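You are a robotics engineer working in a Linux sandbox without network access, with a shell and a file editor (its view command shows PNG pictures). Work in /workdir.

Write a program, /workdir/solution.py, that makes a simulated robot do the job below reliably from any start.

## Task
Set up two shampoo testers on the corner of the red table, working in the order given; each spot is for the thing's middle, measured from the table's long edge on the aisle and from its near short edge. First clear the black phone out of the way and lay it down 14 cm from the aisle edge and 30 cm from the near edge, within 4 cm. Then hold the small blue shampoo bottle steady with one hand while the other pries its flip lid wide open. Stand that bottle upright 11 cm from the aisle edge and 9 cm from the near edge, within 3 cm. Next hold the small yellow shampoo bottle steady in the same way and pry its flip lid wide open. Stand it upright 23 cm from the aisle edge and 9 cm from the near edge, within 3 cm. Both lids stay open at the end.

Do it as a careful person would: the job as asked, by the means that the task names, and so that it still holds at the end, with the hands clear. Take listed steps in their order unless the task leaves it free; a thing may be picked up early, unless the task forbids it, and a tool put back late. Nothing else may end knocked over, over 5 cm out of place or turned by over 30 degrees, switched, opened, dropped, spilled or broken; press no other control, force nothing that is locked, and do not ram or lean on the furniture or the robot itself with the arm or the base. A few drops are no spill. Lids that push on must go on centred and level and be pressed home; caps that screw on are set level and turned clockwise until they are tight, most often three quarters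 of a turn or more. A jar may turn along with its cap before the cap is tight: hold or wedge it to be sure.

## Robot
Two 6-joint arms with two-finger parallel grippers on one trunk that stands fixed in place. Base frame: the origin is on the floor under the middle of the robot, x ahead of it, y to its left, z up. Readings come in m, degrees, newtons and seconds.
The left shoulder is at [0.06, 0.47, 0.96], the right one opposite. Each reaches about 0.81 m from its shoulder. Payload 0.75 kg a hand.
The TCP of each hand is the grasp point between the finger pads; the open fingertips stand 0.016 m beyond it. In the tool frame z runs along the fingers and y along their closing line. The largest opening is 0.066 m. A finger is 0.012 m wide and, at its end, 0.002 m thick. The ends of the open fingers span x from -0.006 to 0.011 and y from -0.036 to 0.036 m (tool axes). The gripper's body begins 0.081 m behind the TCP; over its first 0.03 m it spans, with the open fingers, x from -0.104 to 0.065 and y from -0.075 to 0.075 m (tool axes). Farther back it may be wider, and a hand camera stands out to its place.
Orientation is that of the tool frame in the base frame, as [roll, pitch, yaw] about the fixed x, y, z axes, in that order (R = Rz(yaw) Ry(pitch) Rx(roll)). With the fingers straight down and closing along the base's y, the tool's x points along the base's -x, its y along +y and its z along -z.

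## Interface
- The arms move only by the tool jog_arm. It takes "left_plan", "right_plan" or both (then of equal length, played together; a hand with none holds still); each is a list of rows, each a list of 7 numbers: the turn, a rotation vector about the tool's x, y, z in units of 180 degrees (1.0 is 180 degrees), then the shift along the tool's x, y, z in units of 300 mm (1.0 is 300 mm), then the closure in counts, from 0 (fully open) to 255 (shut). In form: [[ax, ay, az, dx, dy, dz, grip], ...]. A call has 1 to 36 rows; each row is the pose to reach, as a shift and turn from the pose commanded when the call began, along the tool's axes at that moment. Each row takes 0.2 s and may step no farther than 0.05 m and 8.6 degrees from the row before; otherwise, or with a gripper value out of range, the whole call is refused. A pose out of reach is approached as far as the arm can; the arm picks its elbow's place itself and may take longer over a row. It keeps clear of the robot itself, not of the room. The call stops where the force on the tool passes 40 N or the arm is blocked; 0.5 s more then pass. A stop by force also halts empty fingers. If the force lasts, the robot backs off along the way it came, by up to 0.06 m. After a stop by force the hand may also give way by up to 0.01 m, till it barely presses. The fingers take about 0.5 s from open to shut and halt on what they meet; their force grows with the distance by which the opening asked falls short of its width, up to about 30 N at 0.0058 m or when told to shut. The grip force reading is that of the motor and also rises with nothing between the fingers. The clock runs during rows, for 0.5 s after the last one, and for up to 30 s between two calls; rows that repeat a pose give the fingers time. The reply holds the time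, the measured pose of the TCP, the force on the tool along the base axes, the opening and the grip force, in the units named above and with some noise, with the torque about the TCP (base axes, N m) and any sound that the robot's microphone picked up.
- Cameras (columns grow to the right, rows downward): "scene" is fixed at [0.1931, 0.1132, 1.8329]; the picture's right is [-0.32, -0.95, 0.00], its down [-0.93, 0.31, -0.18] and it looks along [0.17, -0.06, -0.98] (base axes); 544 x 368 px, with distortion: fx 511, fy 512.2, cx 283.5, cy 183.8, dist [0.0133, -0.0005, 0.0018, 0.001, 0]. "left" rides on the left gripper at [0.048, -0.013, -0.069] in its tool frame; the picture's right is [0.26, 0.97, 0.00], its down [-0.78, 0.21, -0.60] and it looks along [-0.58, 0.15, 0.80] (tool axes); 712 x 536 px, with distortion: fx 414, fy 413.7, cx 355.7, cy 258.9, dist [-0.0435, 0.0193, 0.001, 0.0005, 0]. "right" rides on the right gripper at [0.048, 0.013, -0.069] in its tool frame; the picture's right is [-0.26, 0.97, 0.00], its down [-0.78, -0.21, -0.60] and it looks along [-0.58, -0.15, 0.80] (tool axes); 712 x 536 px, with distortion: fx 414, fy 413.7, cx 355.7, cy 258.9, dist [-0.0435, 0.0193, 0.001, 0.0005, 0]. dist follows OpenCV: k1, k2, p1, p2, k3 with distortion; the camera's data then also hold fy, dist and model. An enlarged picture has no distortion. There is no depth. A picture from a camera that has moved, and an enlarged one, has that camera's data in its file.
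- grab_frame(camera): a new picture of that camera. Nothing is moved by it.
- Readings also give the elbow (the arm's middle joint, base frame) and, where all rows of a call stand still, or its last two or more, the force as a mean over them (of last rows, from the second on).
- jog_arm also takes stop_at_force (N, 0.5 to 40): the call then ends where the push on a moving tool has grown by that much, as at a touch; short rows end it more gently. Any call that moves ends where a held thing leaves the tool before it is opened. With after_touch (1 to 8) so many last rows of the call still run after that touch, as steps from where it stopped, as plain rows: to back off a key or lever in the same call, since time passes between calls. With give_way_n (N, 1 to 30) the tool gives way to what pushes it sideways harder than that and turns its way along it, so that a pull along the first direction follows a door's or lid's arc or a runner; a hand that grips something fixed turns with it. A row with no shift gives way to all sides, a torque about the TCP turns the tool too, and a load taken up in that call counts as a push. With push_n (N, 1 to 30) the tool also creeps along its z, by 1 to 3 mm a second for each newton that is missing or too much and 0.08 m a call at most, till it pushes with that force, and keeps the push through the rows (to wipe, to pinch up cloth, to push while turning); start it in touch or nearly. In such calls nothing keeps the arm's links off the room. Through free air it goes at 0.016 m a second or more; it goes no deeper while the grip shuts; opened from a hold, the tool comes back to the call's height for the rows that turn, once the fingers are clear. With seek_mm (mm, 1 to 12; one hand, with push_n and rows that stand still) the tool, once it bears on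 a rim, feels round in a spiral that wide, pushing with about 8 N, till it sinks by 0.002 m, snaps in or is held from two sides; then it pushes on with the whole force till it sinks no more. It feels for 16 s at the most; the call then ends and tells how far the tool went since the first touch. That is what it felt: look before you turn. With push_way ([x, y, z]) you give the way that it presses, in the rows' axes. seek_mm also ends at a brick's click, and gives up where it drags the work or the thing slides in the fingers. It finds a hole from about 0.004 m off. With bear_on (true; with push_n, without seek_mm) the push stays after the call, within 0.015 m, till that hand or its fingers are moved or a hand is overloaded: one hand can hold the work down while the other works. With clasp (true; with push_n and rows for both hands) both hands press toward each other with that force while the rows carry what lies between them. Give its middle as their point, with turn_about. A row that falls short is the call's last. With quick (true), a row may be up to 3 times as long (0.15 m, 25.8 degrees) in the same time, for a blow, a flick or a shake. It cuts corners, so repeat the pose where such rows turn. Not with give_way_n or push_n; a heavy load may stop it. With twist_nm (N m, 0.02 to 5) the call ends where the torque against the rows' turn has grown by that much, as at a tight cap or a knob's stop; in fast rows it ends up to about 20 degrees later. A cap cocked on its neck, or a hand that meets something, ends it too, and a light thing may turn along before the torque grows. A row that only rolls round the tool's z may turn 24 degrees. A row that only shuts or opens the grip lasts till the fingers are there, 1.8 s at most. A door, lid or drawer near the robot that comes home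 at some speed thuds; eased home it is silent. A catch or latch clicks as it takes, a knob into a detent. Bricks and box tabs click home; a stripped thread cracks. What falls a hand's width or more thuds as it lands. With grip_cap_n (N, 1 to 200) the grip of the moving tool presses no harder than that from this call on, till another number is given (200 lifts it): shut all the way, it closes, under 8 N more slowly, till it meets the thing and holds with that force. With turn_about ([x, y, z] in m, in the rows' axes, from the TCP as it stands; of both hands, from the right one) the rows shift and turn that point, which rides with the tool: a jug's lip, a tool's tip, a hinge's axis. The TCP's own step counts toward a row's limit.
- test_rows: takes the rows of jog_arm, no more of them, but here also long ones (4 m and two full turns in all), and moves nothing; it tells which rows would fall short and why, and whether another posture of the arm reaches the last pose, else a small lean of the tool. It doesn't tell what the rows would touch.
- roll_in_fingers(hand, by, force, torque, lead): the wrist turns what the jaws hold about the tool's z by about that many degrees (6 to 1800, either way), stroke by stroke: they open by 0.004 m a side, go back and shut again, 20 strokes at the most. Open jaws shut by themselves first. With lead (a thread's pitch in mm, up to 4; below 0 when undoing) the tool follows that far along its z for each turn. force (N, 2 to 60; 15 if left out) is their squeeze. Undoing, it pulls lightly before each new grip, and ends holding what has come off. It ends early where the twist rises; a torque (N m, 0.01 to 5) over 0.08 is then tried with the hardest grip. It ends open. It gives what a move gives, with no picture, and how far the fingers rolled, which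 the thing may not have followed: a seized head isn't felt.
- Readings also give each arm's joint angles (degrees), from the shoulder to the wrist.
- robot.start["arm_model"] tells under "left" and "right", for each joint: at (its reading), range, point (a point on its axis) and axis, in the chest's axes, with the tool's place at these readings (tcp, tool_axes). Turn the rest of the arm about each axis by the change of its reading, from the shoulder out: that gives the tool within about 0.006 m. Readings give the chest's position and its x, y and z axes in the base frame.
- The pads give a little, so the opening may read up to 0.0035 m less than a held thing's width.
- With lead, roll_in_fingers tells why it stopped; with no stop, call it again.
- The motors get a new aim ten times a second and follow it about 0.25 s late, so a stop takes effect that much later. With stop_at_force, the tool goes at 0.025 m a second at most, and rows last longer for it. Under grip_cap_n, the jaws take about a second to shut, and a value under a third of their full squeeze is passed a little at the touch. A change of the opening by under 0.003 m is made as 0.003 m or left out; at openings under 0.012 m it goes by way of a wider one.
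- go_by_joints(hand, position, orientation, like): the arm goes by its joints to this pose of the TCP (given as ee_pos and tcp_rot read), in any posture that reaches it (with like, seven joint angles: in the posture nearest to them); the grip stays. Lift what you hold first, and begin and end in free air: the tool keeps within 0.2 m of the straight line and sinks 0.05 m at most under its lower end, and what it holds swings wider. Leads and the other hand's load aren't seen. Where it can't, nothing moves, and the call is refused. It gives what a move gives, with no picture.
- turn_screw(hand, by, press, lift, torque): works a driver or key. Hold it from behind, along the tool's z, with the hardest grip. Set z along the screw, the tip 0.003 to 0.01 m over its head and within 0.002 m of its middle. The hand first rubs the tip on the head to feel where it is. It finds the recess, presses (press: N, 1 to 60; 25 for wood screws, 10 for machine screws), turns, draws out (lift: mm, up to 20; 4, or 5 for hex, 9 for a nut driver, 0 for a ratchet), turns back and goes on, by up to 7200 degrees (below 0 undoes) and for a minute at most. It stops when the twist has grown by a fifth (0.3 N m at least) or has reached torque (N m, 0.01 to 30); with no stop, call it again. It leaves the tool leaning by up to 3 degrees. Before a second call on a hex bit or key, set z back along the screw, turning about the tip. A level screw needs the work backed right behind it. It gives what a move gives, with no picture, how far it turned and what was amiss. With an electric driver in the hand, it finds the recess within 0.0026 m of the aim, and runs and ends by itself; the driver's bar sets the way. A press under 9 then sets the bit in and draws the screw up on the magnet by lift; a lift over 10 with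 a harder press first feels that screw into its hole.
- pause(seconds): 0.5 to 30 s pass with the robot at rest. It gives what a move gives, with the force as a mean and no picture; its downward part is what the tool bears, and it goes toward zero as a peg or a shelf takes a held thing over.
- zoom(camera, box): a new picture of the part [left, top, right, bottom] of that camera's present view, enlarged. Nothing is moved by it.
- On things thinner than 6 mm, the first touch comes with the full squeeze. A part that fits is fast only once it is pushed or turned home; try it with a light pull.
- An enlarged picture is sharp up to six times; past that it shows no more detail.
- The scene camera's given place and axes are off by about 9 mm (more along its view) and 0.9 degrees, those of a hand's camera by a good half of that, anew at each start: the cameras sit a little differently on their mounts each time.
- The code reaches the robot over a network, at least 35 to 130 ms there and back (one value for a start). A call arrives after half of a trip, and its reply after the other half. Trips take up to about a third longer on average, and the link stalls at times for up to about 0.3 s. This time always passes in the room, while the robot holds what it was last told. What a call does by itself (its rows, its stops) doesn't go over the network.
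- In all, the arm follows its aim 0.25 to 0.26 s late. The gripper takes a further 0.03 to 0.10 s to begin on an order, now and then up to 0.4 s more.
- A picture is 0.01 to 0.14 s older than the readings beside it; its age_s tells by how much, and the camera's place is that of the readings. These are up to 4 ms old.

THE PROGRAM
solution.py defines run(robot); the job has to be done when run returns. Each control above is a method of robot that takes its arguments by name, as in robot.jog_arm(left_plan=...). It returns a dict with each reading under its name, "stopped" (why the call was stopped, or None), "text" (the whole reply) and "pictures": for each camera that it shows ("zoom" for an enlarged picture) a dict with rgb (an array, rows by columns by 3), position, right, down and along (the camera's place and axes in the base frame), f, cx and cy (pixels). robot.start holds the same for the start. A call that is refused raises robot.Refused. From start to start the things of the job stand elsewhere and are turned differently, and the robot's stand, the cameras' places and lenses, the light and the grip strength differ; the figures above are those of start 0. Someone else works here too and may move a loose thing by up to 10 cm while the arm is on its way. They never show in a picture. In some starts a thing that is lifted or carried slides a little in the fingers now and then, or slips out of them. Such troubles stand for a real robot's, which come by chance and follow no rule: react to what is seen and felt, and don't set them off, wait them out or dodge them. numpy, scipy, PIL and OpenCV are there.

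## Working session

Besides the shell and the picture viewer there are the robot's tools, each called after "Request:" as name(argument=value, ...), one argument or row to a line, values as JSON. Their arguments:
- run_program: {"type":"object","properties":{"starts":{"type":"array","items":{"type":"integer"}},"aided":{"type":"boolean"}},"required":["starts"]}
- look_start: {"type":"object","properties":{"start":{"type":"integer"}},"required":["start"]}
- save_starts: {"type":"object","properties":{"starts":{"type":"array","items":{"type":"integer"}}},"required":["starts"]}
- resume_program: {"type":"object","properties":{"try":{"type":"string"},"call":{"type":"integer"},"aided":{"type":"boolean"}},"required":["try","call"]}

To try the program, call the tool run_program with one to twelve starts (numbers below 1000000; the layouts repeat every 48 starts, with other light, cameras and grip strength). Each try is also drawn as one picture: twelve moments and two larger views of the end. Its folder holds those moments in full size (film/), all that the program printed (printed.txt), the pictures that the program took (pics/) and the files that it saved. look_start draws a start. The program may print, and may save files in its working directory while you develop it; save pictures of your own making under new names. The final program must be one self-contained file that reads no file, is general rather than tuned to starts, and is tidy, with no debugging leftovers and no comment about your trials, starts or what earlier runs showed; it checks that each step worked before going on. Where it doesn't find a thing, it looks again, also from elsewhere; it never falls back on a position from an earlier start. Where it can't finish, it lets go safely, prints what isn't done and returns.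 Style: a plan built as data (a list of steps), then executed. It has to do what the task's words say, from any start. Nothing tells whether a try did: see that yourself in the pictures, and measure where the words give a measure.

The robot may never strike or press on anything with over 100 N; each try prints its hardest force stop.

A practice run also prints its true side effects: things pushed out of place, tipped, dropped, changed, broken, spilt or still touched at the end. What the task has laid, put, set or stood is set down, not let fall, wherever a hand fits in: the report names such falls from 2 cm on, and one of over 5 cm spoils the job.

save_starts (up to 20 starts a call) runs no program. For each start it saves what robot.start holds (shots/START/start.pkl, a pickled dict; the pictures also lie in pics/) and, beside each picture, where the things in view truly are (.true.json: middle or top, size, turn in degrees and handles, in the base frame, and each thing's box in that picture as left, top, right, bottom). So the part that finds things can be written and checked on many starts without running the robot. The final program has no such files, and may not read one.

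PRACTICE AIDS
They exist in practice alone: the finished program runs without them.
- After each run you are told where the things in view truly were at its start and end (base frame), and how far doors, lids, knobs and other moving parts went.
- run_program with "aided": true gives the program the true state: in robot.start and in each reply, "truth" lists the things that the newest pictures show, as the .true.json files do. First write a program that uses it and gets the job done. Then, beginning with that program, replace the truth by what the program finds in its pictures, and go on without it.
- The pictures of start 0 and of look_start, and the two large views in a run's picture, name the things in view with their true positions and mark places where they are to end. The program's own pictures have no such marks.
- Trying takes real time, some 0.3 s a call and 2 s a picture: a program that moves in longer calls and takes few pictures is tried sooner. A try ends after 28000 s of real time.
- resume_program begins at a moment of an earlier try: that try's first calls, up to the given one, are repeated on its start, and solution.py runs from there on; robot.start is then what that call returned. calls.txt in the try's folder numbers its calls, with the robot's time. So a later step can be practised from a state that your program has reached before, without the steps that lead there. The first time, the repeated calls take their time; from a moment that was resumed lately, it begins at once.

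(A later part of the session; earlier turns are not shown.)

```bash
cd /workdir && cat src/e_plan.py
```

```text
# ---------------------------------------------------------------- planning

LEAST_GAP = 0.005       # nothing that moves comes closer to anything than this
EASY_GAP = 0.025        # a gap this wide costs nothing
TRAVEL_HEIGHT = 0.24    # over the table, for the lowest point of a hand
GRIP_DEPTH = 0.048      # of the pads under a bottle's lid

# `hold` is the tool's pose in the thing's frame, `back` the way from there to where it waits.
Grip = namedtuple("Grip", "arm hold opening back cost")
Move = namedtuple("Move", "grip flipped entry route cost")
Pry = namedtuple("Pry", "roll flipped entry cost")


def box_surface(box, spacing=0.016):
    points = grid(*(np.linspace(low, high, int((high - low) / spacing) + 2) for low, high in box))
    return points[(points[:, :, None] == np.array(box)).any((1, 2))]


HAND_SURFACE = np.concatenate([box_surface(box) for box in HAND_BOXES])


def hand_points(opening):
    along = np.linspace(0, 1, 9)[:, None, None]
    fingers = [(corners[:4] + along * (corners[4:] - corners[:4])).reshape(-1, 3) for corners in finger_corners(opening)]
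    return np.concatenate([HAND_SURFACE, *fingers, *(finger[-4:] - 0.02 * UP for finger in fingers)])


def thing_boxes(name, lid_angle):
    """A thing as (pose, box, corner radius) in its own frame."""
    if name == "phone":
        return [(np.eye(4), (*np.outer(PHONE[:2] / 2, (-1, 1)), (0, PHONE[2])), PHONE_CORNER)]
    neck = neck_height(name)
    return [(np.eye(4), ((-0.035, 0.035), (-0.02, 0.02), (0, neck - 0.018)), 0.015),
            (np.eye(4), ((-0.025, 0.025), (-0.018, 0.018), (0, neck)), 0.014),
            (lid_pose(name, lid_angle), ((-0.022, 0.022), (-0.019, 0.015), (0, LID_THICKNESS)), 0.01)]


class Obstacles:
    """Boxes with rounded upright edges, given as (pose, box, corner radius)."""

    def __init__(self, boxes):
        self.boxes = [(inverse(pose @ shift(*np.mean(box, 1))), np.ptp(box, axis=1) / 2, radius)
                      for pose, box, radius in boxes]

    def gaps(self, points, poses):
        """For each pose, the least distance from the points carried by it to any box."""
        poses, least = np.array(poses), np.inf
        for to_box, half, radius in self.boxes:
            inner = to_box @ poses
            x, y, z = (abs(inner[:, :3, :3] @ points.T + inner[:, :3, 3:]) - half[:, None]).transpose(1, 0, 2)
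            level = np.hypot(np.maximum(x + radius, 0), np.maximum(y + radius, 0)) - radius
            least = np.minimum(least, np.hypot(np.maximum(level, 0), np.maximum(z, 0)).min(1))
        return least


def crowding(gap, least=LEAST_GAP):
    """The cost of passing something at this distance."""
    return np.inf if gap < least else 3 * (max(0, EASY_GAP - gap) / EASY_GAP) ** 2


def bottle_grip(arm, name, end, pitch, roll, opening):
    """Across the bottle's thin axis, coming from one end (0 or 180) of its wide axis."""
    hold = shift(z=neck_height(name) - GRIP_DEPTH) @ pointing(end, pitch, roll)
    return Grip(arm, hold, opening, -0.09 * hold[:3, 2], 0.3 * (opening < FULL_OPENING) + 0.2 * (roll != 0))


def pry_poses(name, roll):
    """Poses of the shut prying hand in the bottle's frame: where it looks, then three strokes.

    The fingertips come under the tab, lift it on its arc about the hinge, back off,
    and push the lid's underside on over the hinge.
    """
    def tip(y, z, pitch):
        return shift(0, y, neck_height(name) + z) @ pointing(90, pitch, roll) @ shift(*-FINGERTIP)

    def arc(angle, radius, pitch):
        return tip(HINGE - radius * np.cos(np.radians(angle)), radius * np.sin(np.radians(angle)), pitch)

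    look = tip(-0.060, -0.002, 5)
    ready = tip(-0.024, -0.002, 5)
    lift = [tip(-0.0115, -0.002, 5)] + [arc(angle, 0.026, 5 + angle / 6) for angle in range(5, 70, 10)]
    push = [tip(-0.016, 0.024, 16), tip(-0.016, 0.014, 25), tip(0.020, 0.014, 25), tip(0.039, 0.012, 25)]
    leave = [tip(0.030, 0.024, 25), tip(-0.020, 0.035, 20), look]
    return look, ready, lift, push, leave


class Planner:
    """Searches for moves that the arms can make, in the world as it is now known."""

    def __init__(self, world, name=None):
        self.world, self.name = world, name
        self.arms = world.arms
        table = world.pose("table")
        self.boxes = [(table, box, 0) for box in FURNISHING] + [(np.eye(4), ROBOT_BOARD, 0)]
        for other in THINGS:
            if other != name and other in world.known:
                self.boxes += self.boxes_at(other, world.pose(other))
        self.obstacles = Obstacles(self.boxes)
        self.route_store = {}

    def boxes_at(self, name, pose):
        return [(pose @ inner, box, radius) for inner, box, radius in thing_boxes(name, self.world[name][LID])]

    def hand_cost(self, arm, path, opening, flipped, obstacles=None):
        if not arm.manages(path, flipped):
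            return np.inf
        return crowding((obstacles or self.obstacles).gaps(hand_points(opening), path).min())

    def way_in(self, arm, poses, opening, flipped, obstacles=None):
        """The cheapest way down from travel height and on through the poses, as (cost, poses)."""
        if not arm.manages(poses, flipped):
            return np.inf, None
        lowest = apply(poses[0], hand_points(opening))[:, 2].min()
        rise = max(0, self.world.pose("table")[2, 3] + TRAVEL_HEIGHT - lowest)
        home = (arm.shoulder - poses[0][:3, 3]) * [1, 1, 0]
        best = np.inf, None
        for draw in (0.0, 0.05, 0.10):
            way = [shift(*rise * UP + draw * home / np.linalg.norm(home)) @ poses[0], *poses]
            cost = draw + self.hand_cost(arm, way[:1] + line(way, 0.02), opening, flipped, obstacles)
            if cost < best[0]:
                best = cost, way
            if cost == draw:
                break
        return best

    def entry(self, grip, place, flipped):
        frame = self.world.frame(place)
        poses = [frame @ shift(*grip.back) @ grip.hold, frame @ grip.hold]
        return self.way_in(grip.arm, poses, grip.opening, flipped)

    def along(self, route, stride=0.02, swivel=15):
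        """The thing's poses along a list of places."""
        poses = [self.world.frame(route[0])]
        for a, b in itertools.pairwise(np.array(route)):
            count = int(max(1, np.ceil(np.linalg.norm(b[:2] - a[:2]) / stride), np.ceil(abs(b[2] - a[2]) / swivel)))
            poses += [self.world.frame(a + (b - a) * t) for t in np.arange(1, count + 1) / count]
        return poses

    def routes(self, start, target):
        """The few best ways for the thing alone, straight or by one corner, as (cost, places)."""
        key = (*start, *target)
        if key not in self.route_store:
            lid = lid_pose(self.name, self.world[self.name][LID]) if self.name in BOTTLES else None
            shapes = [points for _, points in PARTS[self.name]]
            if lid is None:
                points = np.r_[shapes[0], box_surface(((-0.037, 0.037), (-0.065, 0.065), (0.004, 0.005)))]
            else:
                points = np.concatenate([shape[:24:2] for shape in shapes[:-2]] + [apply(lid, shapes[-2][::2])])
            first, last = self.obstacles.gaps(points, [self.world.frame(start), self.world.frame(target)])
            least, found = min(LEAST_GAP, first - 0.001), []
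            swivel = wrap(target[2] - start[2])
            corners = [self.world.point(spot) for spot in grid(np.arange(0.08, 0.32, 0.05), np.arange(0.08, 0.32, 0.05))]
            for yaw in (swivel, swivel - 360 * np.sign(swivel))[:1 + (abs(swivel) > 90)] if last >= LEAST_GAP else ():
                end = (*target[:2], start[2] + yaw)
                options = [[start, end]] + [[start, (*corner, start[2] + share * yaw), end]
                                            for corner in corners for share in (0, 1)]
                lengths = [np.linalg.norm(np.diff(np.array(route)[:, :2], axis=0), axis=1).sum() for route in options]
                kept = []
                for n in np.argsort(lengths, kind="stable"):
                    gaps = self.obstacles.gaps(points, self.along(options[n]))
                    if gaps.min() >= least:
                        tight = np.mean([crowding(gap, least) for gap in np.sort(gaps)[:4]])
                        kept.append((3 * lengths[n] + abs(yaw) / 360 + 0.1 * len(options[n]) + tight, options[n]))
                    if len(kept) == 12:
                        break
                found += sorted(kept, key=lambda route: route[0])[:4]
            self.route_store[key] = sorted(found, key=lambda route: route[0])
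        return self.route_store[key]

    def best_move(self, grips, targets, start=None, flipped=None):
        """The cheapest way to take the thing to one of the (cost, place) targets, or None.

        With `flipped` given, the hand already holds the thing in that posture of the wrist.
        """
        start = tuple(self.world.place(self.name) if start is None else start)
        holds = []
        for grip in grips:
            for posture in (False, True) if flipped is None else (flipped,):
                cost, entry = self.entry(grip, start, posture) if flipped is None else (0, None)
                if cost < np.inf:
                    holds.append((cost + grip.cost, grip, posture, entry))
        best = Move(None, None, None, None, np.inf)
        pairs = sorted(itertools.product(holds, targets), key=lambda pair: pair[0][0] + pair[1][0])
        for (cost, grip, posture, entry), (worth, target) in pairs:
            cost += worth
            if cost + 0.5 >= best.cost:
                break
            cost += self.entry(grip, target, posture)[0]
            for length, route in self.routes(start, tuple(target)) if cost < best.cost else ():
                if cost + length < best.cost:
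                    path = [pose @ grip.hold for pose in self.along(route)]
                    total = cost + length + self.hand_cost(grip.arm, path, min(grip.opening, 0.05), posture)
                    if total < best.cost:
                        best = Move(grip, posture, entry, route, total)
        return best if best.grip else None

    def presses(self):
        """Ways to rest both fingertips on the middle of the phone."""
        yaw = self.world[self.name][YAW]
        options = itertools.product(self.arms.values(), range(0, 101, 20), (46, 55, 65, 78))
        return [Grip(arm, shift(z=PHONE[2]) @ pointing(azimuth * arm.senses[0] - yaw, pitch) @ shift(-0.0088, 0, -FINGERTIP[2]),
                     0.046, 0.04 * UP, (78 - pitch) / 100 + 0.5 * (arm.side == "left")) for arm, azimuth, pitch in options]

    def grasps(self):
        """Ways to take a bottle; an open lid leaves room only from the side."""
        pitches = (15, 25, 40, 55, 70, 82, 90) if self.world[self.name][LID] < 20 else (15, 25)
        return [bottle_grip(arm, self.name, end, pitch, roll, opening)
                for arm, end, pitch, roll, opening
                in itertools.product(self.arms.values(), (0, 180), pitches, (0, 180), (FULL_OPENING, 0.054))
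                if roll == 0 or pitch > 60]

    def holds(self):
        """The left hand's grips from the side that leave the tab facing the right hand."""
        return [bottle_grip(self.arms["left"], self.name, 0, pitch, 0, opening)
                for pitch in (15, 20) for opening in (FULL_OPENING, 0.054)]

    def best_pry(self, pose, holder):
        """The cheapest way for the right hand to pry at a bottle that the left holds so, or None."""
        obstacles = Obstacles(self.boxes + [(holder, box, 0) for box in HAND_BOXES])
        options = []
        for roll, flipped in itertools.product((-90, 90), (False, True)):
            look, ready, lift, push, leave = pry_poses(self.name, roll)
            strokes = [pose @ stroke for stroke in (look, ready, lift[-1], *push[1:], *leave)]
            cost, entry = self.way_in(self.arms["right"], strokes, 0.02, flipped, obstacles)
            options.append(Pry(roll, flipped, entry and entry[:2], cost))
        best = min(options, key=lambda pry: pry.cost)
        return best if best.entry else None

    def goal_places(self, spot, yaws):
        """Targets at the spot and, at a cost, a little beside it."""
        offsets = [(0, np.zeros(2))] + [(0.8, 0.011 * heading(angle)[:2]) for angle in range(0, 360, 90)]
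        return [(cost, (*self.world.point(spot) + offset, yaw)) for cost, offset in offsets for yaw in yaws]

    def work_places(self, goal):
        """Places off the goal where both hands have room to open the bottle, as (cost, place)."""
        hold, places = self.holds()[0], []
        for *spot, yaw in grid(np.arange(0.06, 0.23, 0.04), np.arange(0.15, 0.34, 0.035), (-75, -60, -45, -30)):
            place = (*self.world.point(spot), yaw)
            frame = self.world.frame(place)
            distance = np.linalg.norm(np.subtract(spot, goal))
            cost = min(self.entry(hold, place, flipped)[0] for flipped in (False, True)) if distance > 0.055 else np.inf
            pry = self.best_pry(frame, frame @ hold.hold) if cost < np.inf else None
            if pry:
                places.append((cost + 1.5 * pry.cost + 2 * distance, place))
        return sorted(places)[:16]

    def spare_places(self, cost_of):
        """Places all over the free top, priced by a function of the place."""
        places = [(*self.world.point(spot), yaw) for *spot, yaw
                  in grid(np.arange(0.06, 0.32, 0.05), np.arange(0.08, 0.34, 0.05), range(-180, 180, 45))]
        return sorted((cost_of(place), place) for place in places)[:80]
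```

```bash
cd /workdir && cat src/f_job.py
```

```text
# ---------------------------------------------------------------- the job

WIDE_OPEN = 130         # of the lid's 150 degrees
LIFT = 0.014            # the soft arm raises a bottle by about two thirds of this
PRESS = 0.010           # aimed below the phone's face, for about 7 N
PARKING = {"left": shift(0.28, 0.56, 1.06) @ pointing(0, 88), "right": shift(0.30, -0.44, 1.06) @ pointing(0, 88)}
# Azimuth, pitch and roll from which the right hand's camera looks at the table; mirrored for the left.
OUTLOOKS = ((50, 80, 0), (90, 55, 0), (25, 55, -70), (70, 70, 60), (30, 65, 0), (60, 45, 0))


class Job:
    def __init__(self, robot):
        link = Link(robot)
        self.arms = {side: Arm(link, side) for side in ("left", "right")}
        self.world = World(link, self.arms)
        self.ways_out = {}          # for each lowered hand: its first way back, in the tool's axes
        self.held = None            # the bottle in a hand, as (name, grip)
        self.calibrated = False

    # -- getting about

    def travel(self, arm, pose, flipped=False):
        """From one pose at travel height to another, over the top if the direct way is tight."""
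        start, end = arm.joints(), arm.joints_for(pose, flipped)
        if abs(end - start).max() < 3:
            return
        between = [arm.true_pose(start + (end - start) * t) for t in np.linspace(0, 1, 16)]
        if Planner(self.world).obstacles.gaps(hand_points(FULL_OPENING), between).min() < EASY_GAP:
            raised = arm.joints_for(PARKING[arm.side], False)[1:3]
            arm.swing(np.r_[start[0], raised, start[3:]])
            arm.swing(np.r_[end[0], raised, end[3:]])
        arm.swing(end)

    def descend(self, arm, entry, flipped, way_out):
        self.travel(arm, entry[0], flipped)
        self.ways_out[arm.side] = np.zeros(3)
        arm.move(entry[1], stride=0.035, free=True)
        arm.settle(entry[1])
        return entry[1][:3, :3].T @ way_out

    def withdraw(self, arm):
        """Backs a lowered, empty hand away and raises it to travel height."""
        if arm.side not in self.ways_out:
            return
        back = self.ways_out[arm.side]
        if back.any():
            arm.move(arm.pose() @ shift(*back), stride=0.018)
            self.ways_out[arm.side] = np.zeros(3)
        pose = arm.pose()
        _, way = Planner(self.world).way_in(arm, [pose], arm.read("grip_width"), arm.flipped())
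        del self.ways_out[arm.side]
        lowest = apply(pose, hand_points(FULL_OPENING))[:, 2].min()
        arm.move(way[0] if way else shift(z=max(0, TABLE_HEIGHT + TRAVEL_HEIGHT - lowest)) @ pose, stride=0.035)

    def park(self, arm):
        self.withdraw(arm)
        self.travel(arm, PARKING[arm.side])
        arm.fingers(FULL_OPENING)

    def clear_hands(self):
        """Sets down what is held, lets go and parks both hands."""
        for arm in sorted(self.arms.values(), key=lambda arm: bool(self.held) and arm is self.held[1].arm):
            if self.held and arm is self.held[1].arm:
                self.let_go()
            self.park(arm)

    # -- looking

    def outlooks(self, arm):
        """Takes the hand to one pose after another from which its camera sees the table."""
        target = apply(self.world.pose("table"), [0.16, 0.18, 0.04]) if self.world.known else np.array([0.42, 0, 0.79])
        sense, sight = arm.senses[0], arm.mount[:3, :3] @ [0, -0.18, 1]
        for azimuth, pitch, roll in OUTLOOKS:
            attitude = pointing(sense * azimuth, pitch, sense * roll)
            poses = [shift(*target - apply(attitude, arm.mount[:3, 3] + distance * sight)) @ attitude
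                     for distance in np.arange(0.3, 0.5, 0.02)]
            usable = [(pose, flipped) for pose in poses for flipped in (False, True) if arm.manages([pose], flipped)
                      and apply(pose, hand_points(FULL_OPENING))[:, 2].min() > TABLE_HEIGHT + TRAVEL_HEIGHT]
            if usable:
                self.travel(arm, *usable[0])
                yield self.world.picture(arm.side)

    def views_from_afar(self):
        world = self.world
        yield world.overview() if world.known else world.picture("scene")
        for arm in self.arms.values():
            yield from self.outlooks(arm)
            self.park(arm)

    def find(self, names):
        """Searches for things with the scene camera, then from the hands."""
        for view in self.views_from_afar():
            names = [name for name in names if not self.world.search(view, name)]
            self.world.learn(view)
            if not names:
                return self.clear_hands()
        raise Trouble(f"cannot find the {' and the '.join(names)}")

    def survey(self):
        """With the hands parked, brings every thing's place up to date."""
        world = self.world
        self.clear_hands()
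        if "table" not in world.known:
            self.find(["table"])
        lost = [name for name in THINGS if name not in world.known]
        if len(lost) < len(THINGS):
            found = world.learn(world.overview())
            lost = [name for name in THINGS if (found.get(name) or 0) < SEEN]
        if lost:
            self.find(lost)
        for name in BOTTLES:
            view = world.close_up(name)
            world.learn(view)
            self.read_lid(name, [view])
        if not self.calibrated:
            for arm in self.arms.values():
                self.calibrate(arm)
            world.learn(world.overview())
            self.calibrated = True
        for name in THINGS:
            world.expect(name, RESTING)

    def calibrate(self, arm):
        good = 0
        for view in self.outlooks(arm):
            found = self.world.learn(view, guesses=10)
            good += sum((share or 0) >= SEEN for share in found.values()) >= 3
            if good == 3:
                break
        self.park(arm)
        if good < 2:
            raise Trouble(f"the {arm.side} hand's camera does not make out the table")

    def read_lid(self, name, views):
        angles = np.arange(0, 151, 10)
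        evidence = sum(self.world.lid_evidence(view, name, LID, angles) for view in views)
        self.world.values[self.world.index[name][LID]] = angles[evidence.argmax()]

    def confirm(self, name, cameras):
        """Looks again before touching a thing; raises Trouble unless all is where it was."""
        world, before, seen = self.world, self.world.place(name), False
        for camera in cameras:
            found = world.learn(world.overview() if camera == "scene" else world.picture(camera))
            seen |= (found[name] or 0) >= SEEN
            gone = [other for other in THINGS if found[other] is not None and found[other] < SEEN / 2]
            if gone and camera == "scene":
                raise Trouble(f"the {gone[0]} is no longer where it was")
        change = world.place(name) - before
        if not seen or np.linalg.norm(change[:2]) > 0.01 or abs(wrap(change[2])) > 12:
            raise Trouble(f"the {name} is not where it was")

    # -- handling

    def reach_for(self, name, move):
        """Brings the hand to its grip on the thing, looking again on the way."""
        grip, arm, world = move.grip, move.grip.arm, self.world
        way_out = self.descend(arm, move.entry, move.flipped, world.frame(move.route[0])[:3, :3] @ grip.back)
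        self.confirm(name, ("scene", arm.side))
        frame = world.frame(world.place(name))
        arm.fingers(grip.opening)
        self.ways_out[arm.side] = way_out
        arm.move(frame @ shift(*0.6 * grip.back) @ grip.hold, frame @ shift(*0.15 * grip.back) @ grip.hold, stride=0.015, free=True)
        arm.settle(frame @ shift(*(0.15 if name == "phone" else 0) * grip.back) @ grip.hold, stride=0.008)

    def lead(self, name, grip, route, height):
        """Takes the thing along the route, the hand aimed higher by `height`."""
        world = self.world
        here = world.place(name)
        start = (*here[:2], route[0][2] + wrap(here[2] - route[0][2]))
        path = [shift(z=height) @ pose @ grip.hold for pose in Planner(world, name).along([start, *route[1:]], 0.011, 5)]
        world.expect(name, HANDLED)
        grip.arm.move(path[0], stride=0.006)
        try:
            grip.arm.follow(path)
        finally:
            pose = grip.arm.pose() @ inverse(grip.hold)
            world.expect(name, HANDLED, (*pose[:2, 3], np.degrees(np.arctan2(pose[1, 0], pose[0, 0]))))

    def check_hold(self):
        name, grip = self.held
        if not 0.027 < grip.arm.read("grip_width") < 0.046:
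            raise Trouble(f"the {name} bottle is not between the fingers")

    def carry(self, name, move):
        """Takes the bottle, unless it is held, and carries it low to the route's end; keeps hold."""
        grip, arm, world = move.grip, move.grip.arm, self.world
        if not self.held:
            self.reach_for(name, move)
            self.held = name, grip
            arm.fingers(0)
        self.check_hold()
        self.lead(name, grip, move.route, LIFT)
        self.check_hold()
        arm.move(shift(z=-0.002) @ world.frame(move.route[-1]) @ grip.hold, stride=0.004)
        world.expect(name, HELD, wrap(move.route[-1]))

    def let_go(self):
        """Lowers the held bottle onto the table, opens the fingers and withdraws."""
        (name, grip), world = self.held, self.world
        arm = grip.arm
        above = (arm.pose() @ inverse(grip.hold))[2, 3] - world.pose("table")[2, 3]
        if above > 0.002:
            arm.move(shift(z=-above - 0.002) @ arm.pose(), stride=0.004)
        arm.fingers(0.046)
        arm.fingers(grip.opening)
        self.held = None
        world.expect(name, HANDLED, world.place(name))
        self.withdraw(arm)

    def relocate(self, name, move):
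        self.carry(name, move)
        self.survey()

    def make_room(self, name, spot):
        """Puts the bottle that most hinders this thing's way to the spot somewhere else."""
        world = self.world
        way = np.linspace(world.place(name)[:2], world.point(spot), 8)

        def room(place):
            return np.linalg.norm(way - place[:2], axis=1).min()

        for other in sorted(BOTTLES, key=lambda other: room(world.place(other))):
            if other != name and world[other][LID] < WIDE_OPEN:
                planner = Planner(world, other)
                places = planner.spare_places(lambda place: 30 * max(0, 0.17 - room(place)) + abs(wrap(place[2] + 60)) / 200)
                here = world.place(other)
                move = planner.best_move(planner.grasps(), [(cost, place) for cost, place in places
                                                            if np.linalg.norm(place[:2] - here[:2]) > 0.04])
                if move:
                    return self.relocate(other, move)
        raise Trouble(f"there is no clear way for the {name}")

    # -- the steps; each gets somewhat nearer to its end, and is called until that is reached

    def slide(self, name, spot):
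        """The phone is wider than the fingers open, so they press on its face and slide it."""
        planner, yaw = Planner(self.world, name), self.world[name][YAW]
        move = planner.best_move(planner.presses(), [(cost + abs(place[2] - yaw) / 100, place) for cost, place
                                                     in planner.goal_places(spot, yaw + np.arange(-75, 76, 25))])
        if not move:
            return self.make_room(name, spot)
        self.reach_for(name, move)
        self.lead(name, move.grip, move.route, -PRESS)
        self.survey()

    def open(self, name, spot):
        """Brings the bottle into the left hand where there is room, and pries with the right."""
        planner = Planner(self.world, name)
        places = planner.work_places(spot)
        move = planner.best_move(planner.holds(), places)
        if move:
            self.carry(name, move)
            return self.pry(name)
        grasps, start = planner.grasps(), self.world.place(name)
        move = places and planner.best_move(grasps, places)
        if places and not move:
            ideal = np.array(places[0][1])
            nearer = planner.spare_places(lambda place: 10 * np.linalg.norm(place[:2] - ideal[:2]) + abs(wrap(place[2] - ideal[2])) / 200)
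            move = np.linalg.norm(start[:2] - ideal[:2]) > 0.06 and planner.best_move(grasps, nearer)
        return self.relocate(name, move) if move else self.make_room(name, spot)

    def pry(self, name):
        world, arm, holder = self.world, self.arms["right"], self.held[1].arm
        pry = Planner(world, name).best_pry(world.pose(name), holder.pose())
        if not pry:
            raise Trouble(f"the right hand has no room at the {name} bottle")
        look, ready, lift, push, leave = pry_poses(name, pry.roll)
        way_out = self.descend(arm, pry.entry, pry.flipped, 0.03 * (UP - world.pose(name)[:3, 1]))
        for _ in range(3):
            world.expect(name, HELD)
            world.learn(world.close_up(name))
            self.confirm(name, ("right",))
            bottle = world.pose(name)
            arm.fingers(0)
            self.ways_out[arm.side] = way_out
            if world[name][LID] < 50:
                arm.settle(bottle @ ready, stride=0.012)
                arm.move(*(bottle @ pose for pose in lift), stride=0.0025)
            arm.move(*(bottle @ pose for pose in push), stride=0.004)
            arm.move(*(bottle @ pose for pose in leave), stride=0.015)
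            self.ways_out[arm.side] = np.zeros(3)
            arm.fingers(FULL_OPENING)
            self.check_hold()
            self.read_lid(name, [world.close_up(name), world.picture(arm.side)])
            if world[name][LID] >= WIDE_OPEN:
                return self.park(arm)
        raise Trouble(f"the {name} lid does not come open")

    def stand(self, name, spot):
        planner = Planner(self.world, name)
        if self.held:
            grip = self.held[1]
            move = planner.best_move([grip], planner.goal_places(spot, range(-100, -10, 10)), flipped=grip.arm.flipped())
            return self.relocate(name, move) if move else self.survey()
        move = planner.best_move(planner.grasps(), planner.goal_places(spot, range(-180, 180, 20)))
        return self.relocate(name, move) if move else self.make_room(name, spot)

    def done(self, step):
        world = self.world
        if step.thing not in world.known:
            return False
        if step.action == "open":
            return world[step.thing][LID] >= WIDE_OPEN
        in_hand = self.held and self.held[0] == step.thing
        return not in_hand and np.linalg.norm(world.place(step.thing)[:2] - world.point(step.spot)) < 0.7 * step.tolerance


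def run(robot):
    job = Job(robot)
    tries = dict.fromkeys(PLAN, 0)
    surveyed = False
    while True:
        step = next((step for step in PLAN if not job.done(step)), None)
        if step is None or tries[step] == MOST_TRIES:
            break
        tries[step] += 1
        try:
            if surveyed:
                getattr(job, step.action)(step.thing, step.spot)
            else:
                job.survey()
            surveyed = True
        except Trouble as trouble:
            print(f"Trying to {step.words}: {trouble}.")
            surveyed = False
    try:
        job.clear_hands()
    except Trouble as trouble:
        print(f"Clearing the hands: {trouble}.")
    undone = [step.words for step in PLAN if not job.done(step)]
    print("Not done: " + "; ".join(undone) + "." if undone else "All steps are done.")
```

```bash
cd /workdir && cat src/c_view.py && cat src/d_world.py
```

```text
# ---------------------------------------------------------------- pictures

def camera_pose(picture):
    pose = shift(*picture["position"])
    pose[:3, :3] = np.array([picture["right"], picture["down"], picture["along"]]).T
    return pose


def tint(rgb):
    """Colour as two hue axes and a weak brightness axis, so that shade matters little."""
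    red, green, blue = np.moveaxis(np.log(np.asarray(rgb, np.float32) + 8), -1, 0)
    return np.stack([red - green, blue - green, 0.35 * (red + green + blue) / 3], -1)


TINTS = tint(list(COLOURS.values()))
Part = namedtuple("Part", "owner kind points")      # an owner of None only hides what is behind it
Outline = namedtuple("Outline", "owners kinds ends share pixels normals")


class View:
    """A picture of one camera. Points are given in the camera's own axes."""

    def __init__(self, camera, picture):
        self.camera = camera
        self.stated_pose = camera_pose(picture)
        self.rgb = cv2.GaussianBlur(picture["rgb"].astype(np.float32), (0, 0), 0.8)
        self.size = np.array(self.rgb.shape[1::-1])
        self.focus = np.array([picture["f"], picture.get("fy", picture["f"])])
        self.centre = np.array([picture["cx"], picture["cy"]])
        self.distortion = picture.get("dist", np.zeros(5))

    def project(self, points):
        k1, k2, p1, p2, _ = self.distortion
        flat = points[..., :2] / np.maximum(points[..., 2:], 1e-3)
        square = np.minimum((flat * flat).sum(-1, keepdims=True), 1.6)
        swell = 1 + k1 * square + k2 * square ** 2 + 2 * (flat @ [p2, p1])[..., None]
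        return (flat * swell + square * [p2, p1]) * self.focus + self.centre

    def pick(self, image, pixels):
        index = np.clip(np.round(pixels), 0, self.size - 1).astype(int)
        return image[index[..., 1], index[..., 0]]

    def colour_shares(self):
        """For each named colour, a picture of how likely each pixel is to have it."""
        weights = np.exp(-((tint(self.rgb)[..., None, :] - TINTS) ** 2).sum(-1) / 0.18)
        return dict(zip(KINDS, np.moveaxis(weights / (weights.sum(-1, keepdims=True) + 0.01), -1, 0)))

    def paint(self, parts):
        """The parts from far to near with their hulls, and which of them each pixel shows."""
        order = sorted((n for n, part in enumerate(parts) if part.points[:, 2].min() > 0.005),
                       key=lambda n: -np.inf if len(parts[n].points) == 2 else -np.linalg.norm(parts[n].points.mean(0)))
        shown, hulls = np.full(self.size[::-1], -1, np.int16), []
        for layer, n in enumerate(order):
            pixels = np.clip(self.project(parts[n].points), -2e4, 2e4)
            if len(pixels) == 2:
                hulls.append(np.array([0, 1]))
                continue
            hull = cv2.convexHull(pixels.astype(np.float32), returnPoints=False)[:, 0]
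            cv2.fillConvexPoly(shown, np.round(pixels[hull] * 8).astype(np.int32), layer, shift=3)
            hulls.append(np.r_[hull, hull[0]])
        return order, hulls, shown

    def outline(self, parts, spacing=5):
        """Points along the visible borders of the parts, each between two of their corners."""
        order, hulls, shown = self.paint(parts)
        firsts = np.cumsum([0] + [len(part.points) for part in parts])
        corners = np.concatenate([part.points for part in parts])
        rows = [np.zeros((0, 4))]
        for layer, (n, hull) in enumerate(zip(order, hulls)):
            if parts[n].owner:
                hull = hull + firsts[n]
                run = np.r_[0, np.cumsum(np.linalg.norm(np.diff(self.project(corners[hull]), axis=0), axis=1))]
                marks = np.arange(spacing / 2, min(run[-1], 6000), spacing)
                side = np.searchsorted(run, marks) - 1
                share = (marks - run[side]) / (run[side + 1] - run[side])
                rows.append(np.c_[hull[side], hull[side + 1], np.full(len(side), layer), share])
        rows = np.concatenate(rows)
        ends, layers, share = rows[:, :2].astype(int), rows[:, 2].astype(int), rows[:, 3:]
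        start, end = corners[ends[:, 0]], corners[ends[:, 1]]
        share = share * start[:, 2:] / (share * start[:, 2:] + (1 - share) * end[:, 2:])
        pixels = self.project(start + share * (end - start))
        along = self.project(start + (share + 0.01) * (end - start)) - pixels
        normals = along[:, ::-1] * [1, -1] / (np.linalg.norm(along, axis=1, keepdims=True) + 1e-9)

        kinds = np.array([KINDS.index(parts[n].kind) for n in order] + [-1])
        owners = np.array([parts[n].owner or "" for n in order] + [""])
        inside, outside = (self.pick(shown, pixels + k * normals) for k in (-1.5, 2))
        border = (kinds[inside] == kinds[layers]) & (kinds[outside] != kinds[layers]) & (outside < layers)
        keep = np.where(owners[layers] == "table", (inside < 0) & (outside < 0), border)
        robot = cv2.dilate((kinds[shown] == KINDS.index("grey")).astype(np.uint8), np.ones((13, 13), np.uint8))
        keep &= (owners[layers] == "fingers") | (self.pick(robot, pixels) == 0)
        keep &= ((pixels > 4) & (pixels < self.size - 5)).all(1)
        return Outline(*(column[keep] for column in (owners[layers], kinds[layers], ends, share, pixels, normals)))

    def edges(self, outline, span):
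        """Across each outline point: where edges lie, and how well each suits the part's colour."""
        steps = np.arange(-span - 4, span + 5)
        across = outline.pixels[:, None] + steps[:, None] * outline.normals[:, None]
        along = (outline.normals[:, ::-1] * [1, -1])[:, None]
        rgb = np.mean([cv2.remap(self.rgb, (across + k * along).astype(np.float32), None, cv2.INTER_LINEAR,
                                 borderMode=cv2.BORDER_REPLICATE) for k in (-1.5, 0, 1.5)], 0)
        slope = np.linalg.norm(rgb[:, 2:] - rgb[:, :-2], axis=2)
        before, here, after = slope[:, 2:-4], slope[:, 3:-3], slope[:, 4:-2]
        peak = (here >= before) & (here > after)
        offsets = steps[4:-4] + peak * 0.5 * (before - after) / np.minimum(before + after - 2 * here, -1e-6)
        unlike = np.linalg.norm(tint(rgb) - TINTS[outline.kinds][:, None], axis=2)
        inside, outside = unlike[:, 1:-7], unlike[:, 7:-1]
        contrast = np.clip(here / (0.12 * rgb[:, 4:-4].mean(2) + 3) - 0.25, 0, 1)
        return offsets, peak * contrast * np.clip(4 * (outside - inside) + 0.1, 0, 1) / (1 + (inside / 0.7) ** 4)


Fit = namedtuple("Fit", "values information outline found")


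def fit_outlines(view, model, prior, information, start, spans):
    """Adjusts the values until the outlines of model(values) lie on edges of the picture.

    `prior` and `information` tell what is known beforehand; `spans` are the shrinking search widths.
    """
    values, nudges = np.array(start), np.diag(0.02 / np.sqrt(np.diag(information)))
    for span in spans:
        outline = view.outline(model(values))
        if len(outline.pixels) < 10:
            return Fit(prior, information, outline, np.zeros(len(outline.pixels)))
        offsets, strength = view.edges(outline, span)
        corners = np.array([np.concatenate([part.points for part in model(values + nudge)]) for nudge in nudges])
        points = corners[:, outline.ends[:, 0]] * (1 - outline.share) + corners[:, outline.ends[:, 1]] * outline.share
        slopes = ((view.project(points) - outline.pixels) * outline.normals).sum(2).T / np.diag(nudges)
        change = np.zeros(len(values))
        for blur in np.geomspace(span / 2, max(span / 6, 1), 8):
            pull = strength * np.exp(-0.5 * ((offsets - (slopes @ change)[:, None]) / blur) ** 2)
            total = pull.sum(1)
            found = total / (total + 0.15)
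            weighted = slopes.T * found / (3 * blur) ** 2
            gained = weighted @ slopes
            targets = (pull * offsets).sum(1) / (total + 1e-9)
            change = np.linalg.solve(information + gained, weighted @ targets - information @ (values - prior))
        values += change
    return Fit(values, information + gained, outline, found)


def support(fit, *owners):
    """The share of the owners' outline that lies on edges; None if too little of it is in view."""
    own = np.isin(fit.outline.owners, owners)
    return fit.found[own].mean() if own.sum() >= 15 else None


# ---------------------------------------------------------------- what the robot knows

# How far each value may be off before it is seen. The table and the things have
# (x, y, yaw, height, lean about x, lean about y, lid angle); a zero is never estimated.
DOUBTS = {
    "table": (0.02, 0.02, 1.0, 0.004, 0, 0, 0),
    "scene camera": (0.006, 0.006, 0.010, 0.8, 0.8, 0.8),
    "left camera": (0.0045,) * 3 + (0.4,) * 3,
    "right camera": (0.0045,) * 3 + (0.4,) * 3,
    "left arm": (0.6, 0.6, 0.6, 2.0, 1.5, 2.0) + (0.003,) * 3,
    "right arm": (0.6, 0.6, 0.6, 2.0, 1.5, 2.0) + (0.003,) * 3,
    "shake": (0.0007,) * 3 + (0.12,) * 3,
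    **{name: (0,) * 7 for name in THINGS},
}
RESTING = (0.002, 0.002, 2, 0, 0, 0, 0)
HANDLED = (0.008, 0.008, 8, 0, 0, 0, 0)
HELD = (0.003, 0.003, 3, 0.002, 1.5, 1.5, 0)
TABLE_HEIGHT = 0.75
YAW, HEIGHT, LID = 2, 3, 6
SEEN = 0.42         # share of its outline that must lie on edges for a thing to count as seen
SPANS = (36, 22, 13, 8, 5)


def search_pattern(name):
    """Colours expected at points of a thing, as (weight, colour, points), and the yaws to try."""
    if name == "table":
        run = np.linspace(0.03, 0.33, 14)
        strips = [np.r_[grid(run, across, (0,)), grid(across, run, (0,))] for across in ((0.028, 0.036), (0.014, 0.004))]
        return [(1, "red", strips[0]), (-1, "red", strips[1])], np.arange(-6, 7, 2)
    if name == "phone":
        inner, outer = (oval(*PHONE[:2] / 2 + gap, PHONE[2], 6, 32) for gap in (-0.006, 0.007))
        return [(-1, "red", np.r_[inner, inner[::2] * [0.4, 0.4, 1]]), (1, "red", outer)], np.arange(0, 180, 10)
    bottle, top = BOTTLES[name], neck_height(name) + LID_THICKNESS
    body = np.concatenate([oval(0.021, 0.011, z, 2, 6) for z in (0.03, 0.07, 0.11)])
    return [(1, bottle.lid, np.r_[oval(0.015, 0.009, top, 2, 10), [[0, 0, top]]]),
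            (-1, bottle.lid, oval(0.028, 0.022, top, 2, 14)),
            (0.5, bottle.body, body), (-0.5, "red", body)], np.arange(0, 180, 30)


class World:
    """One joint estimate of the table, the things and the robot's own errors."""

    def __init__(self, link, arms):
        self.link, self.arms = link, arms
        ends = np.cumsum([len(doubt) for doubt in DOUBTS.values()])
        self.index = {name: np.arange(end - len(doubt), end) for (name, doubt), end in zip(DOUBTS.items(), ends)}
        self.values = np.zeros(ends[-1])
        self.covariance = np.diag(np.concatenate(list(DOUBTS.values())) ** 2)
        self.whole_scene = View("scene", link.readings["pictures"]["scene"])
        self.known = []
        self.tab_votes = dict.fromkeys(BOTTLES, 0.0)
        self.random = np.random.default_rng(0)

    def __getitem__(self, name):
        return self.values[self.index[name]]

    def place(self, name):
        return self[name][:3]

    def frame(self, place):
        """The pose of something that stands at a place."""
        return shift(place[0], place[1], TABLE_HEIGHT + self["table"][HEIGHT]) @ turn(z=place[2])

    def pose(self, name, values=None):
        values = self.values if values is None else values
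        x, y, yaw, height, lean_x, lean_y, _ = values[self.index[name]]
        below = 0 if name == "table" else values[self.index["table"][HEIGHT]]
        return shift(x, y, TABLE_HEIGHT + below + height) @ turn(lean_x, lean_y) @ turn(z=yaw)

    def point(self, spot):
        return apply(self.pose("table"), [*spot, 0])[:2]

    def expect(self, name, doubt, place=None):
        """Forgets how sure a thing's pose was; with a place, takes it to stand there."""
        index = self.index[name]
        self.covariance[index] = self.covariance[:, index] = 0
        self.covariance[index, index] = np.square(doubt)
        if place is not None:
            self.values[index[:LID]] = *place, 0, 0, 0

    # -- pictures against the estimate

    def picture(self, camera):
        return View(camera, self.link.call("grab_frame", camera=camera)["pictures"][camera])

    def enlarged(self, points):
        """A new view of the scene camera that just takes in the points."""
        whole = self.whole_scene
        pixels = whole.project(apply(inverse(self.camera(whole, self.values)), points))
        half = np.clip((np.ptp(pixels, axis=0) / whole.size).max(), 1 / 6, 1) * whole.size / 2
        middle = np.clip((pixels.min(0) + pixels.max(0)) / 2, half, whole.size - half)
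        box = np.round(np.r_[middle - half, middle + half]).astype(int).tolist()
        return View("scene", self.link.call("zoom", camera="scene", box=box)["pictures"]["zoom"])

    def overview(self):
        return self.enlarged(apply(self.pose("table"), np.r_[grid(*FREE_TOP, (0,)), grid((0.03, 0.38), (0.05, 0.36), (0.19,))]))

    def close_up(self, name):
        return self.enlarged(apply(self.pose(name), grid((-0.045, 0.045), (-0.035, 0.05), (0, neck_height(name) + 0.02))))

    def camera(self, view, values):
        """Where the view's camera truly is."""
        error = values[self.index[f"{view.camera} camera"]]
        pose = view.stated_pose
        if view.camera in self.arms:
            arm, shake = self.arms[view.camera], values[self.index["shake"]]
            joints = arm.solve(pose @ inverse(arm.mount), arm.flipped())
            tool = arm.true_pose(joints, values[self.index[f"{arm.side} arm"]])
            pose = tool @ shift(*shake[:3]) @ turn(*shake[3:]) @ arm.mount
        return pose @ shift(*error[:3]) @ turn(*error[3:])

    def robot_parts(self, view):
        """What of the robot may hide things from the view, in the base frame."""
        shapes = []
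        for arm in self.arms.values():
            if arm.side != view.camera:
                hand = finger_corners(arm.read("grip_width")) + [grid(*box) for box in HAND_BOXES]
                shapes += [apply(arm.pose(), corners) for corners in hand]
                shapes += [(np.array([a, b])[:, None] + grid(*[(-half, half)] * 3)).reshape(-1, 3)
                           for a, b, half in arm.links(arm.joints())]
        return shapes

    def parts(self, view, values, names, robot):
        """The named things and the robot as they would appear in the view."""
        to_camera = inverse(self.camera(view, values))
        parts = [Part(None, "grey", apply(to_camera, shape)) for shape in robot]
        for name in names:
            shapes = TABLE_EDGES if name == "table" else PARTS[name]
            poses = [to_camera @ self.pose(name, values)] * len(shapes)
            if name in BOTTLES:
                poses[-2:] = [poses[0] @ lid_pose(name, values[self.index[name][LID]])] * 2
            parts += [Part(name, kind, apply(pose, points)) for (kind, points), pose in zip(shapes, poses)]
        if view.camera in self.arms:
            arm, error = self.arms[view.camera], values[self.index[f"{view.camera} camera"]]
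            to_lens = inverse(arm.mount @ shift(*error[:3]) @ turn(*error[3:]))
            parts += [Part("fingers" if arm.closure == 0 else None, "grey", apply(to_lens, corners))
                      for corners in finger_corners(arm.read("grip_width"))]
        return parts

    def fit(self, view, names, blocks, start=None, spans=SPANS):
        """Fits the values of the blocks to the view; returns their index and the fit."""
        free = np.concatenate([self.index[block] for block in blocks])
        free = free[np.diag(self.covariance)[free] > 0]
        robot = self.robot_parts(view)

        def model(some):
            values = self.values.copy()
            values[free] = some
            return self.parts(view, values, names, robot)

        start = self.values if start is None else start
        information = np.linalg.inv(self.covariance[np.ix_(free, free)])
        return free, fit_outlines(view, model, self.values[free], information, start[free], spans)

    def learn(self, view, guesses=1):
        """Updates the estimate from a view. Returns how well each known thing's outline was found."""
        self.expect("shake", DOUBTS["shake"])
        self.values[self.index["shake"]] = 0
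        robot = [f"{view.camera} camera"] + ([f"{view.camera} arm", "shake"] if view.camera in self.arms else [])
        fits = []
        for guess in range(guesses):
            start = self.random.multivariate_normal(self.values, self.covariance) if guess else None
            free, fit = self.fit(view, self.known, robot + self.known, start)
            fits.append(fit)
            if min(support(fit, name) or 1 for name in [*self.known, "fingers"]) > 0.55:
                break
        fit = max(fits, key=lambda fit: sum(support(fit, name) or 0 for name in [*self.known, "fingers"]))
        found = {name: support(fit, name) for name in self.known}
        seen = [name for name in self.known if (found[name] or 0) >= SEEN]
        if not seen:
            return found
        if any(share is not None and share < SEEN for share in found.values()):
            start = self.values.copy()
            start[free] = fit.values
            seen += [name for name in self.known if found[name] is None]
            free, fit = self.fit(view, seen, robot + seen, start, SPANS[2:])
        gain = self.covariance[:, free] @ np.linalg.inv(self.covariance[np.ix_(free, free)])
        self.values += gain @ (fit.values - self.values[free])
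        self.covariance += gain @ (np.linalg.inv(fit.information) - self.covariance[np.ix_(free, free)]) @ gain.T
        self.covariance = (self.covariance + self.covariance.T) / 2
        for arm in self.arms.values():
            arm.error = self[f"{arm.side} arm"]
        for name in BOTTLES:
            if (found.get(name) or 0) >= SEEN and self[name][LID] == 0:
                self.vote_on_tab(view, name)
        return found

    def lid_evidence(self, view, name, field, options):
        """For each option of one value of a bottle: the lid-coloured area that its lid covers, in cm²."""
        lid, robot = BOTTLES[name].lid, self.robot_parts(view)
        likeness, areas = view.colour_shares()[lid] - 0.5, []
        for option in options:
            values = self.values.copy()
            values[self.index[name][field]] = option
            parts = self.parts(view, values, self.known, robot)
            order, _, shown = view.paint(parts)
            areas.append(likeness[np.isin(shown, [layer for layer, n in enumerate(order) if parts[n].kind == lid])].sum())
        depth = (inverse(self.camera(view, self.values)) @ self.pose(name) @ lid_pose(name, 0))[2, 3]
        return np.array(areas) * (100 * depth / view.focus[0]) ** 2

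    def vote_on_tab(self, view, name):
        """A shut bottle looks the same turned half round, but for the tab of its lid."""
        yaw = self[name][YAW]
        as_is, turned = self.lid_evidence(view, name, YAW, (yaw, yaw + 180))
        self.tab_votes[name] += as_is - turned
        if self.tab_votes[name] < 0:
            self.tab_votes[name] *= -1
            self.values[self.index[name][YAW]] = wrap(yaw + 180)

    def search(self, view, name):
        """Looks for the table's corner, or for a thing anywhere on the table. True if found."""
        pattern, yaws = search_pattern(name)
        if name == "table":
            xs, ys = np.arange(0.12, 0.5, 0.005), np.arange(-0.4, 0.15, 0.005)
        else:
            xs, ys = (corner + np.arange(*ends, 0.005) for corner, ends in zip(self["table"], FREE_TOP))
        shares, to_camera = view.colour_shares(), inverse(self.camera(view, self.values))
        origins = apply(to_camera, grid(xs, ys, (self.pose("table")[2, 3],)))[:, None]
        scores = np.array([sum(weight * view.pick(shares[kind], view.project(
            origins + points @ (to_camera @ turn(z=yaw))[:3, :3].T)).mean(1) for weight, kind, points in pattern)
            for yaw in yaws]).reshape(len(yaws), len(xs), len(ys))
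        best = scores.max(0)
        peaks = sorted(zip(*np.nonzero(best == maximum_filter(best, 7))), key=lambda peak: -best[peak])[:4]

        names = [known for known in self.known if known != name] + [name]
        doubt, before, trials = DOUBTS[name] if name == "table" else (0.02, 0.02, 20, 0, 0, 0, 0), self[name], []
        for i, j in peaks:
            self.expect(name, doubt, (xs[i], ys[j], yaws[scores[:, i, j].argmax()]))
            _, fit = self.fit(view, names, [name], spans=SPANS[2:])
            if (support(fit, name) or 0) >= SEEN and best[i, j] > 0.3:
                trials.append((support(fit, name) + best[i, j], *fit.values[:3]))
        self.values[self.index[name]] = before
        self.known = names if trials else names[:-1]
        if trials:
            self.expect(name, doubt, max(trials)[1:])
            self.tab_votes[name] = 0.0
        return bool(trials)
```

```bash
cd /workdir && cat dev/debug.py && cat dev/build.sh && cat dev/test_plan.py && ls runs
```

```text
# ================================================================ development logging
import pickle, sys, traceback
np.set_printoptions(precision=1, suppress=True, linewidth=200)
LOG = []
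STATE = {"n": 0, "truth": {}}
def log(*a):
    LOG.append(f"[{STATE['n']}] " + " ".join(str(x) for x in a))
    open("log.txt", "w").write("\n".join(LOG) + "\n")
def _truth(T):
    for t in T or []:
        n = t["name"]
        if n == "shampoo bottle": STATE["truth"]["blue" if t["size"][2] > .175 else "yellow"] = t
        elif n == "black phone": STATE["truth"]["phone"] = t
        elif n.startswith("red table"): STATE["truth"]["table"] = t
        elif n.endswith("lid"): STATE["truth"][n.split()[0] + " lid"] = t
_call = Link.call
def call(self, control, **k):
    STATE["n"] += 1
    o = _call(self, control, **k)
    _truth(o.get("truth"))
    if o.get("stopped") or "out of reach" in o["text"] or "sound" in o["text"].lower():
        log("  REPLY", control, [x for x in o["text"].split("\n") if not x.startswith(("left", "right_", "right joints", "chest", "clock"))])
    if control in ("grab_frame", "zoom"): STATE["pic"] = o["pictures"]["zoom" if control == "zoom" else k["camera"]]
    if control == "jog_arm" and VERBOSE:
        s = "left" if "left_plan" in k else "right"; r = self.readings
        log("    jog", s, len(k[s + "_plan"]), r[s + "_ee_pos"], r[s + "_contact_force"], r[s + "_grip_width"])
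    return o
Link.call = call
VERBOSE = False
_View = View.__init__
def vinit(self, camera, picture):
    _View(self, camera, picture); self.raw = picture; self.n = STATE["n"]
View.__init__ = vinit
def errs(w):
    T, out = STATE["truth"], ""
    c = np.array(T["table"]["top"][:2]) - [.29, .17] if "table" in T else None
    for n in THINGS:
        if n not in w.known: continue
        p = (inverse(w.pose("table")) @ w.pose(n) @ shift(z=0 if n == "phone" else neck_height(n) / 2))[:2, 3]
        out += f" {n[0]}({p[0]*1000:.0f},{p[1]*1000:.0f},{wrap(w[n][2]):.0f}" + (f",L{w[n][LID]:.0f}" if w[n][LID] else "") + ")"
        if c is not None and n in T:
            e = (p - (np.array(T[n]["centre"][:2]) - c)) * 1000; a = w[n][2] - w["table"][2] - T[n]["yaw"]
            out += f"e[{e[0]:.0f},{e[1]:.0f},{wrap(2 * a) / 2 if n == 'phone' else wrap(a):.0f}" + (f",t{T[n]['tilt']}" if T[n]["tilt"] else "") + (f",l{T[n+' lid']['now']:.0f}" if T.get(n + " lid", {}).get("now", 0) > 1 else "") + "]"
    return out
_learn = World.learn
def learn(self, view, *a, **k):
    before = dict(values=self.values.copy(), covariance=self.covariance.copy(), known=list(self.known), votes=dict(self.tab_votes))
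    pickle.dump(dict(pic=view.raw, camera=view.camera, before=before, truth=dict(STATE["truth"]), closure={s: a.closure for s, a in self.arms.items()},
                     readings={k: v for k, v in self.link.readings.items() if k not in ("pictures", "truth", "text")}), open(f"v{view.n:03d}_{view.camera}.pkl", "wb"))
    found = _learn(self, view, *a, **k)
    im = (255 * (view.raw["rgb"][:, :, ::-1] / 255.) ** .7).astype(np.uint8).copy()
    o = view.outline(self.parts(view, self.values, self.known, self.robot_parts(view)))
    for u in o.pixels: cv2.circle(im, tuple(np.round(u * 8).astype(int)), 7, (0, 255, 0), -1, cv2.LINE_AA, 3)
    cv2.imwrite(f"v{view.n:03d}_{view.camera}.jpg", im)
    log("  look", view.camera, " ".join(f"{n[0]}{v:.2f}" if v is not None else f"{n[0]}-" for n, v in found.items()), errs(self), "tab", np.array([self.tab_votes[n] for n in BOTTLES]))
    return found
World.learn = learn
_lid = Job.read_lid
def read_lid(self, name, views):
    _lid(self, name, views)
    for v in views: cv2.imwrite(f"lid{v.n:03d}_{v.camera}.jpg", v.raw["rgb"][:, :, ::-1])
    if self.world[name][LID] or STATE["truth"].get(name + " lid", {}).get("now", 0) > 1: log("  lid", name, self.world[name][LID], STATE["truth"].get(name + " lid", {}).get("now"))
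Job.read_lid = read_lid
def _wrap(cls, name, say):
    f = getattr(cls, name)
    def g(self, *a, **k):
        log(name, say(self, *a), "t", self.world.link.readings["clock"])
        try: return f(self, *a, **k)
        except Trouble as t:
            log("TROUBLE in", name, t); raise
    setattr(cls, name, g)
def desc(self, name, m):
    W = self.world; z = (W.frame(m.route[0]) @ m.grip.hold)[:3, 2]; c = W["table"][:2]
    return f"{name} {m.grip.arm.side}{'F' if m.flipped else ''} az{np.degrees(np.arctan2(z[1], z[0])):.0f} p{np.degrees(np.arcsin(-z[2])):.0f} o{m.grip.opening*1000:.0f} " + ">".join(f"({(p[0]-c[0])*100:.0f},{(p[1]-c[1])*100:.0f},{p[2]:.0f})" for p in m.route) + f" c{m.cost:.1f}"
for _n in ("slide", "open", "stand", "pry", "make_room", "find"): _wrap(Job, _n, lambda s, *a: a[0])
for _n in ("carry", "reach_for"): _wrap(Job, _n, desc)
_wrap(Job, "survey", lambda s: "")
_wrap(Job, "check_hold", lambda s: (s.held[1].arm.read("grip_width"), s.held[1].arm.read("grasp_force")))
_run = run
def run(robot):
    _truth(robot.start.get("truth"))
    try: _run(robot)
    except Exception: log(traceback.format_exc()); raise
#!/bin/sh
cd /workdir; cat src/[a-f]_*.py > solution.py
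[ "$1" = final ] || cat dev/debug.py >> solution.py
[ -n "$2" ] && echo "$2" >> solution.py
python3 -c "import ast;ast.parse(open('solution.py').read())"
import sys,pickle,time,json,glob; sys.path.insert(0,'/workdir/dev')
from shape import start_truth
exec(''.join(open(f).read() for f in sorted(glob.glob('/workdir/src/[a-f]_*.py'))))
np.set_printoptions(precision=2,suppress=True,linewidth=170)
class R: pass
def desc(W,name,m):
    T=W.frame(m.route[0])@m.grip.hold; z=T[:3,2]; c=W['table'][:2]
    return f"{name[0]}:{m.grip.arm.side[0]}{'F' if m.flipped else ''} p{np.degrees(np.arcsin(-z[2])):.0f} o{m.grip.opening*1000:.0f} n{len(m.route)-2} ->{(m.route[-1][0]-c[0])*100:.0f},{(m.route[-1][1]-c[1])*100:.0f},{wrap(m.route[-1][2]):.0f} c{m.cost:.1f}"
class Dry(Job):
    log=''
    def survey(s): s.held=None
    def reach_for(s,name,m): s.log+=' | '+desc(s.world,name,m)
    def lead(s,name,grip,route,h): s.world.expect(name,RESTING,route[-1])
    def carry(s,name,m): s.log+=' | '+desc(s.world,name,m); s.held=name,m.grip; s.world.expect(name,RESTING,wrap(m.route[-1])); m.grip.arm.flipped=lambda: m.flipped
    def pry(s,name):
        p=Planner(s.world,name).best_pry(s.world.pose(name),s.world.pose(name)@s.held[1].hold); s.log+=f" PRY {p.roll}{'F' if p.flipped else ''} {p.cost:.1f}" if p else ' NOPRY'; s.world.values[s.world.index[name][LID]]=150
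def dry(s,T=None):
    r=R(); r.start=pickle.load(open(f'/workdir/shots/{s}/start.pkl','rb')); J=Dry(r); W=J.world; T=T or start_truth(s); t=time.time()
    for n in('table',*THINGS): W.expect(n,RESTING,T[n]); W.known.append(n)
    for k in range(14):
        step=next((x for x in PLAN if not J.done(x)),None)
        if step is None: break
        try: getattr(J,step.action)(step.thing,step.spot)
        except Trouble as e: J.log+=f' !!! {e}'; break
    return f"{s} {time.time()-t:.0f}s{J.log}"+(' UNFINISHED' if step else '')
if __name__=='__main__':
    for s in eval(sys.argv[1]): print(dry(s),flush=True)
002_start1
005_start0
006_start1
007_start0
008_start0
009_start0
010_start0
011_start0
012_start0
012_start2
012_start3
013_start0
```

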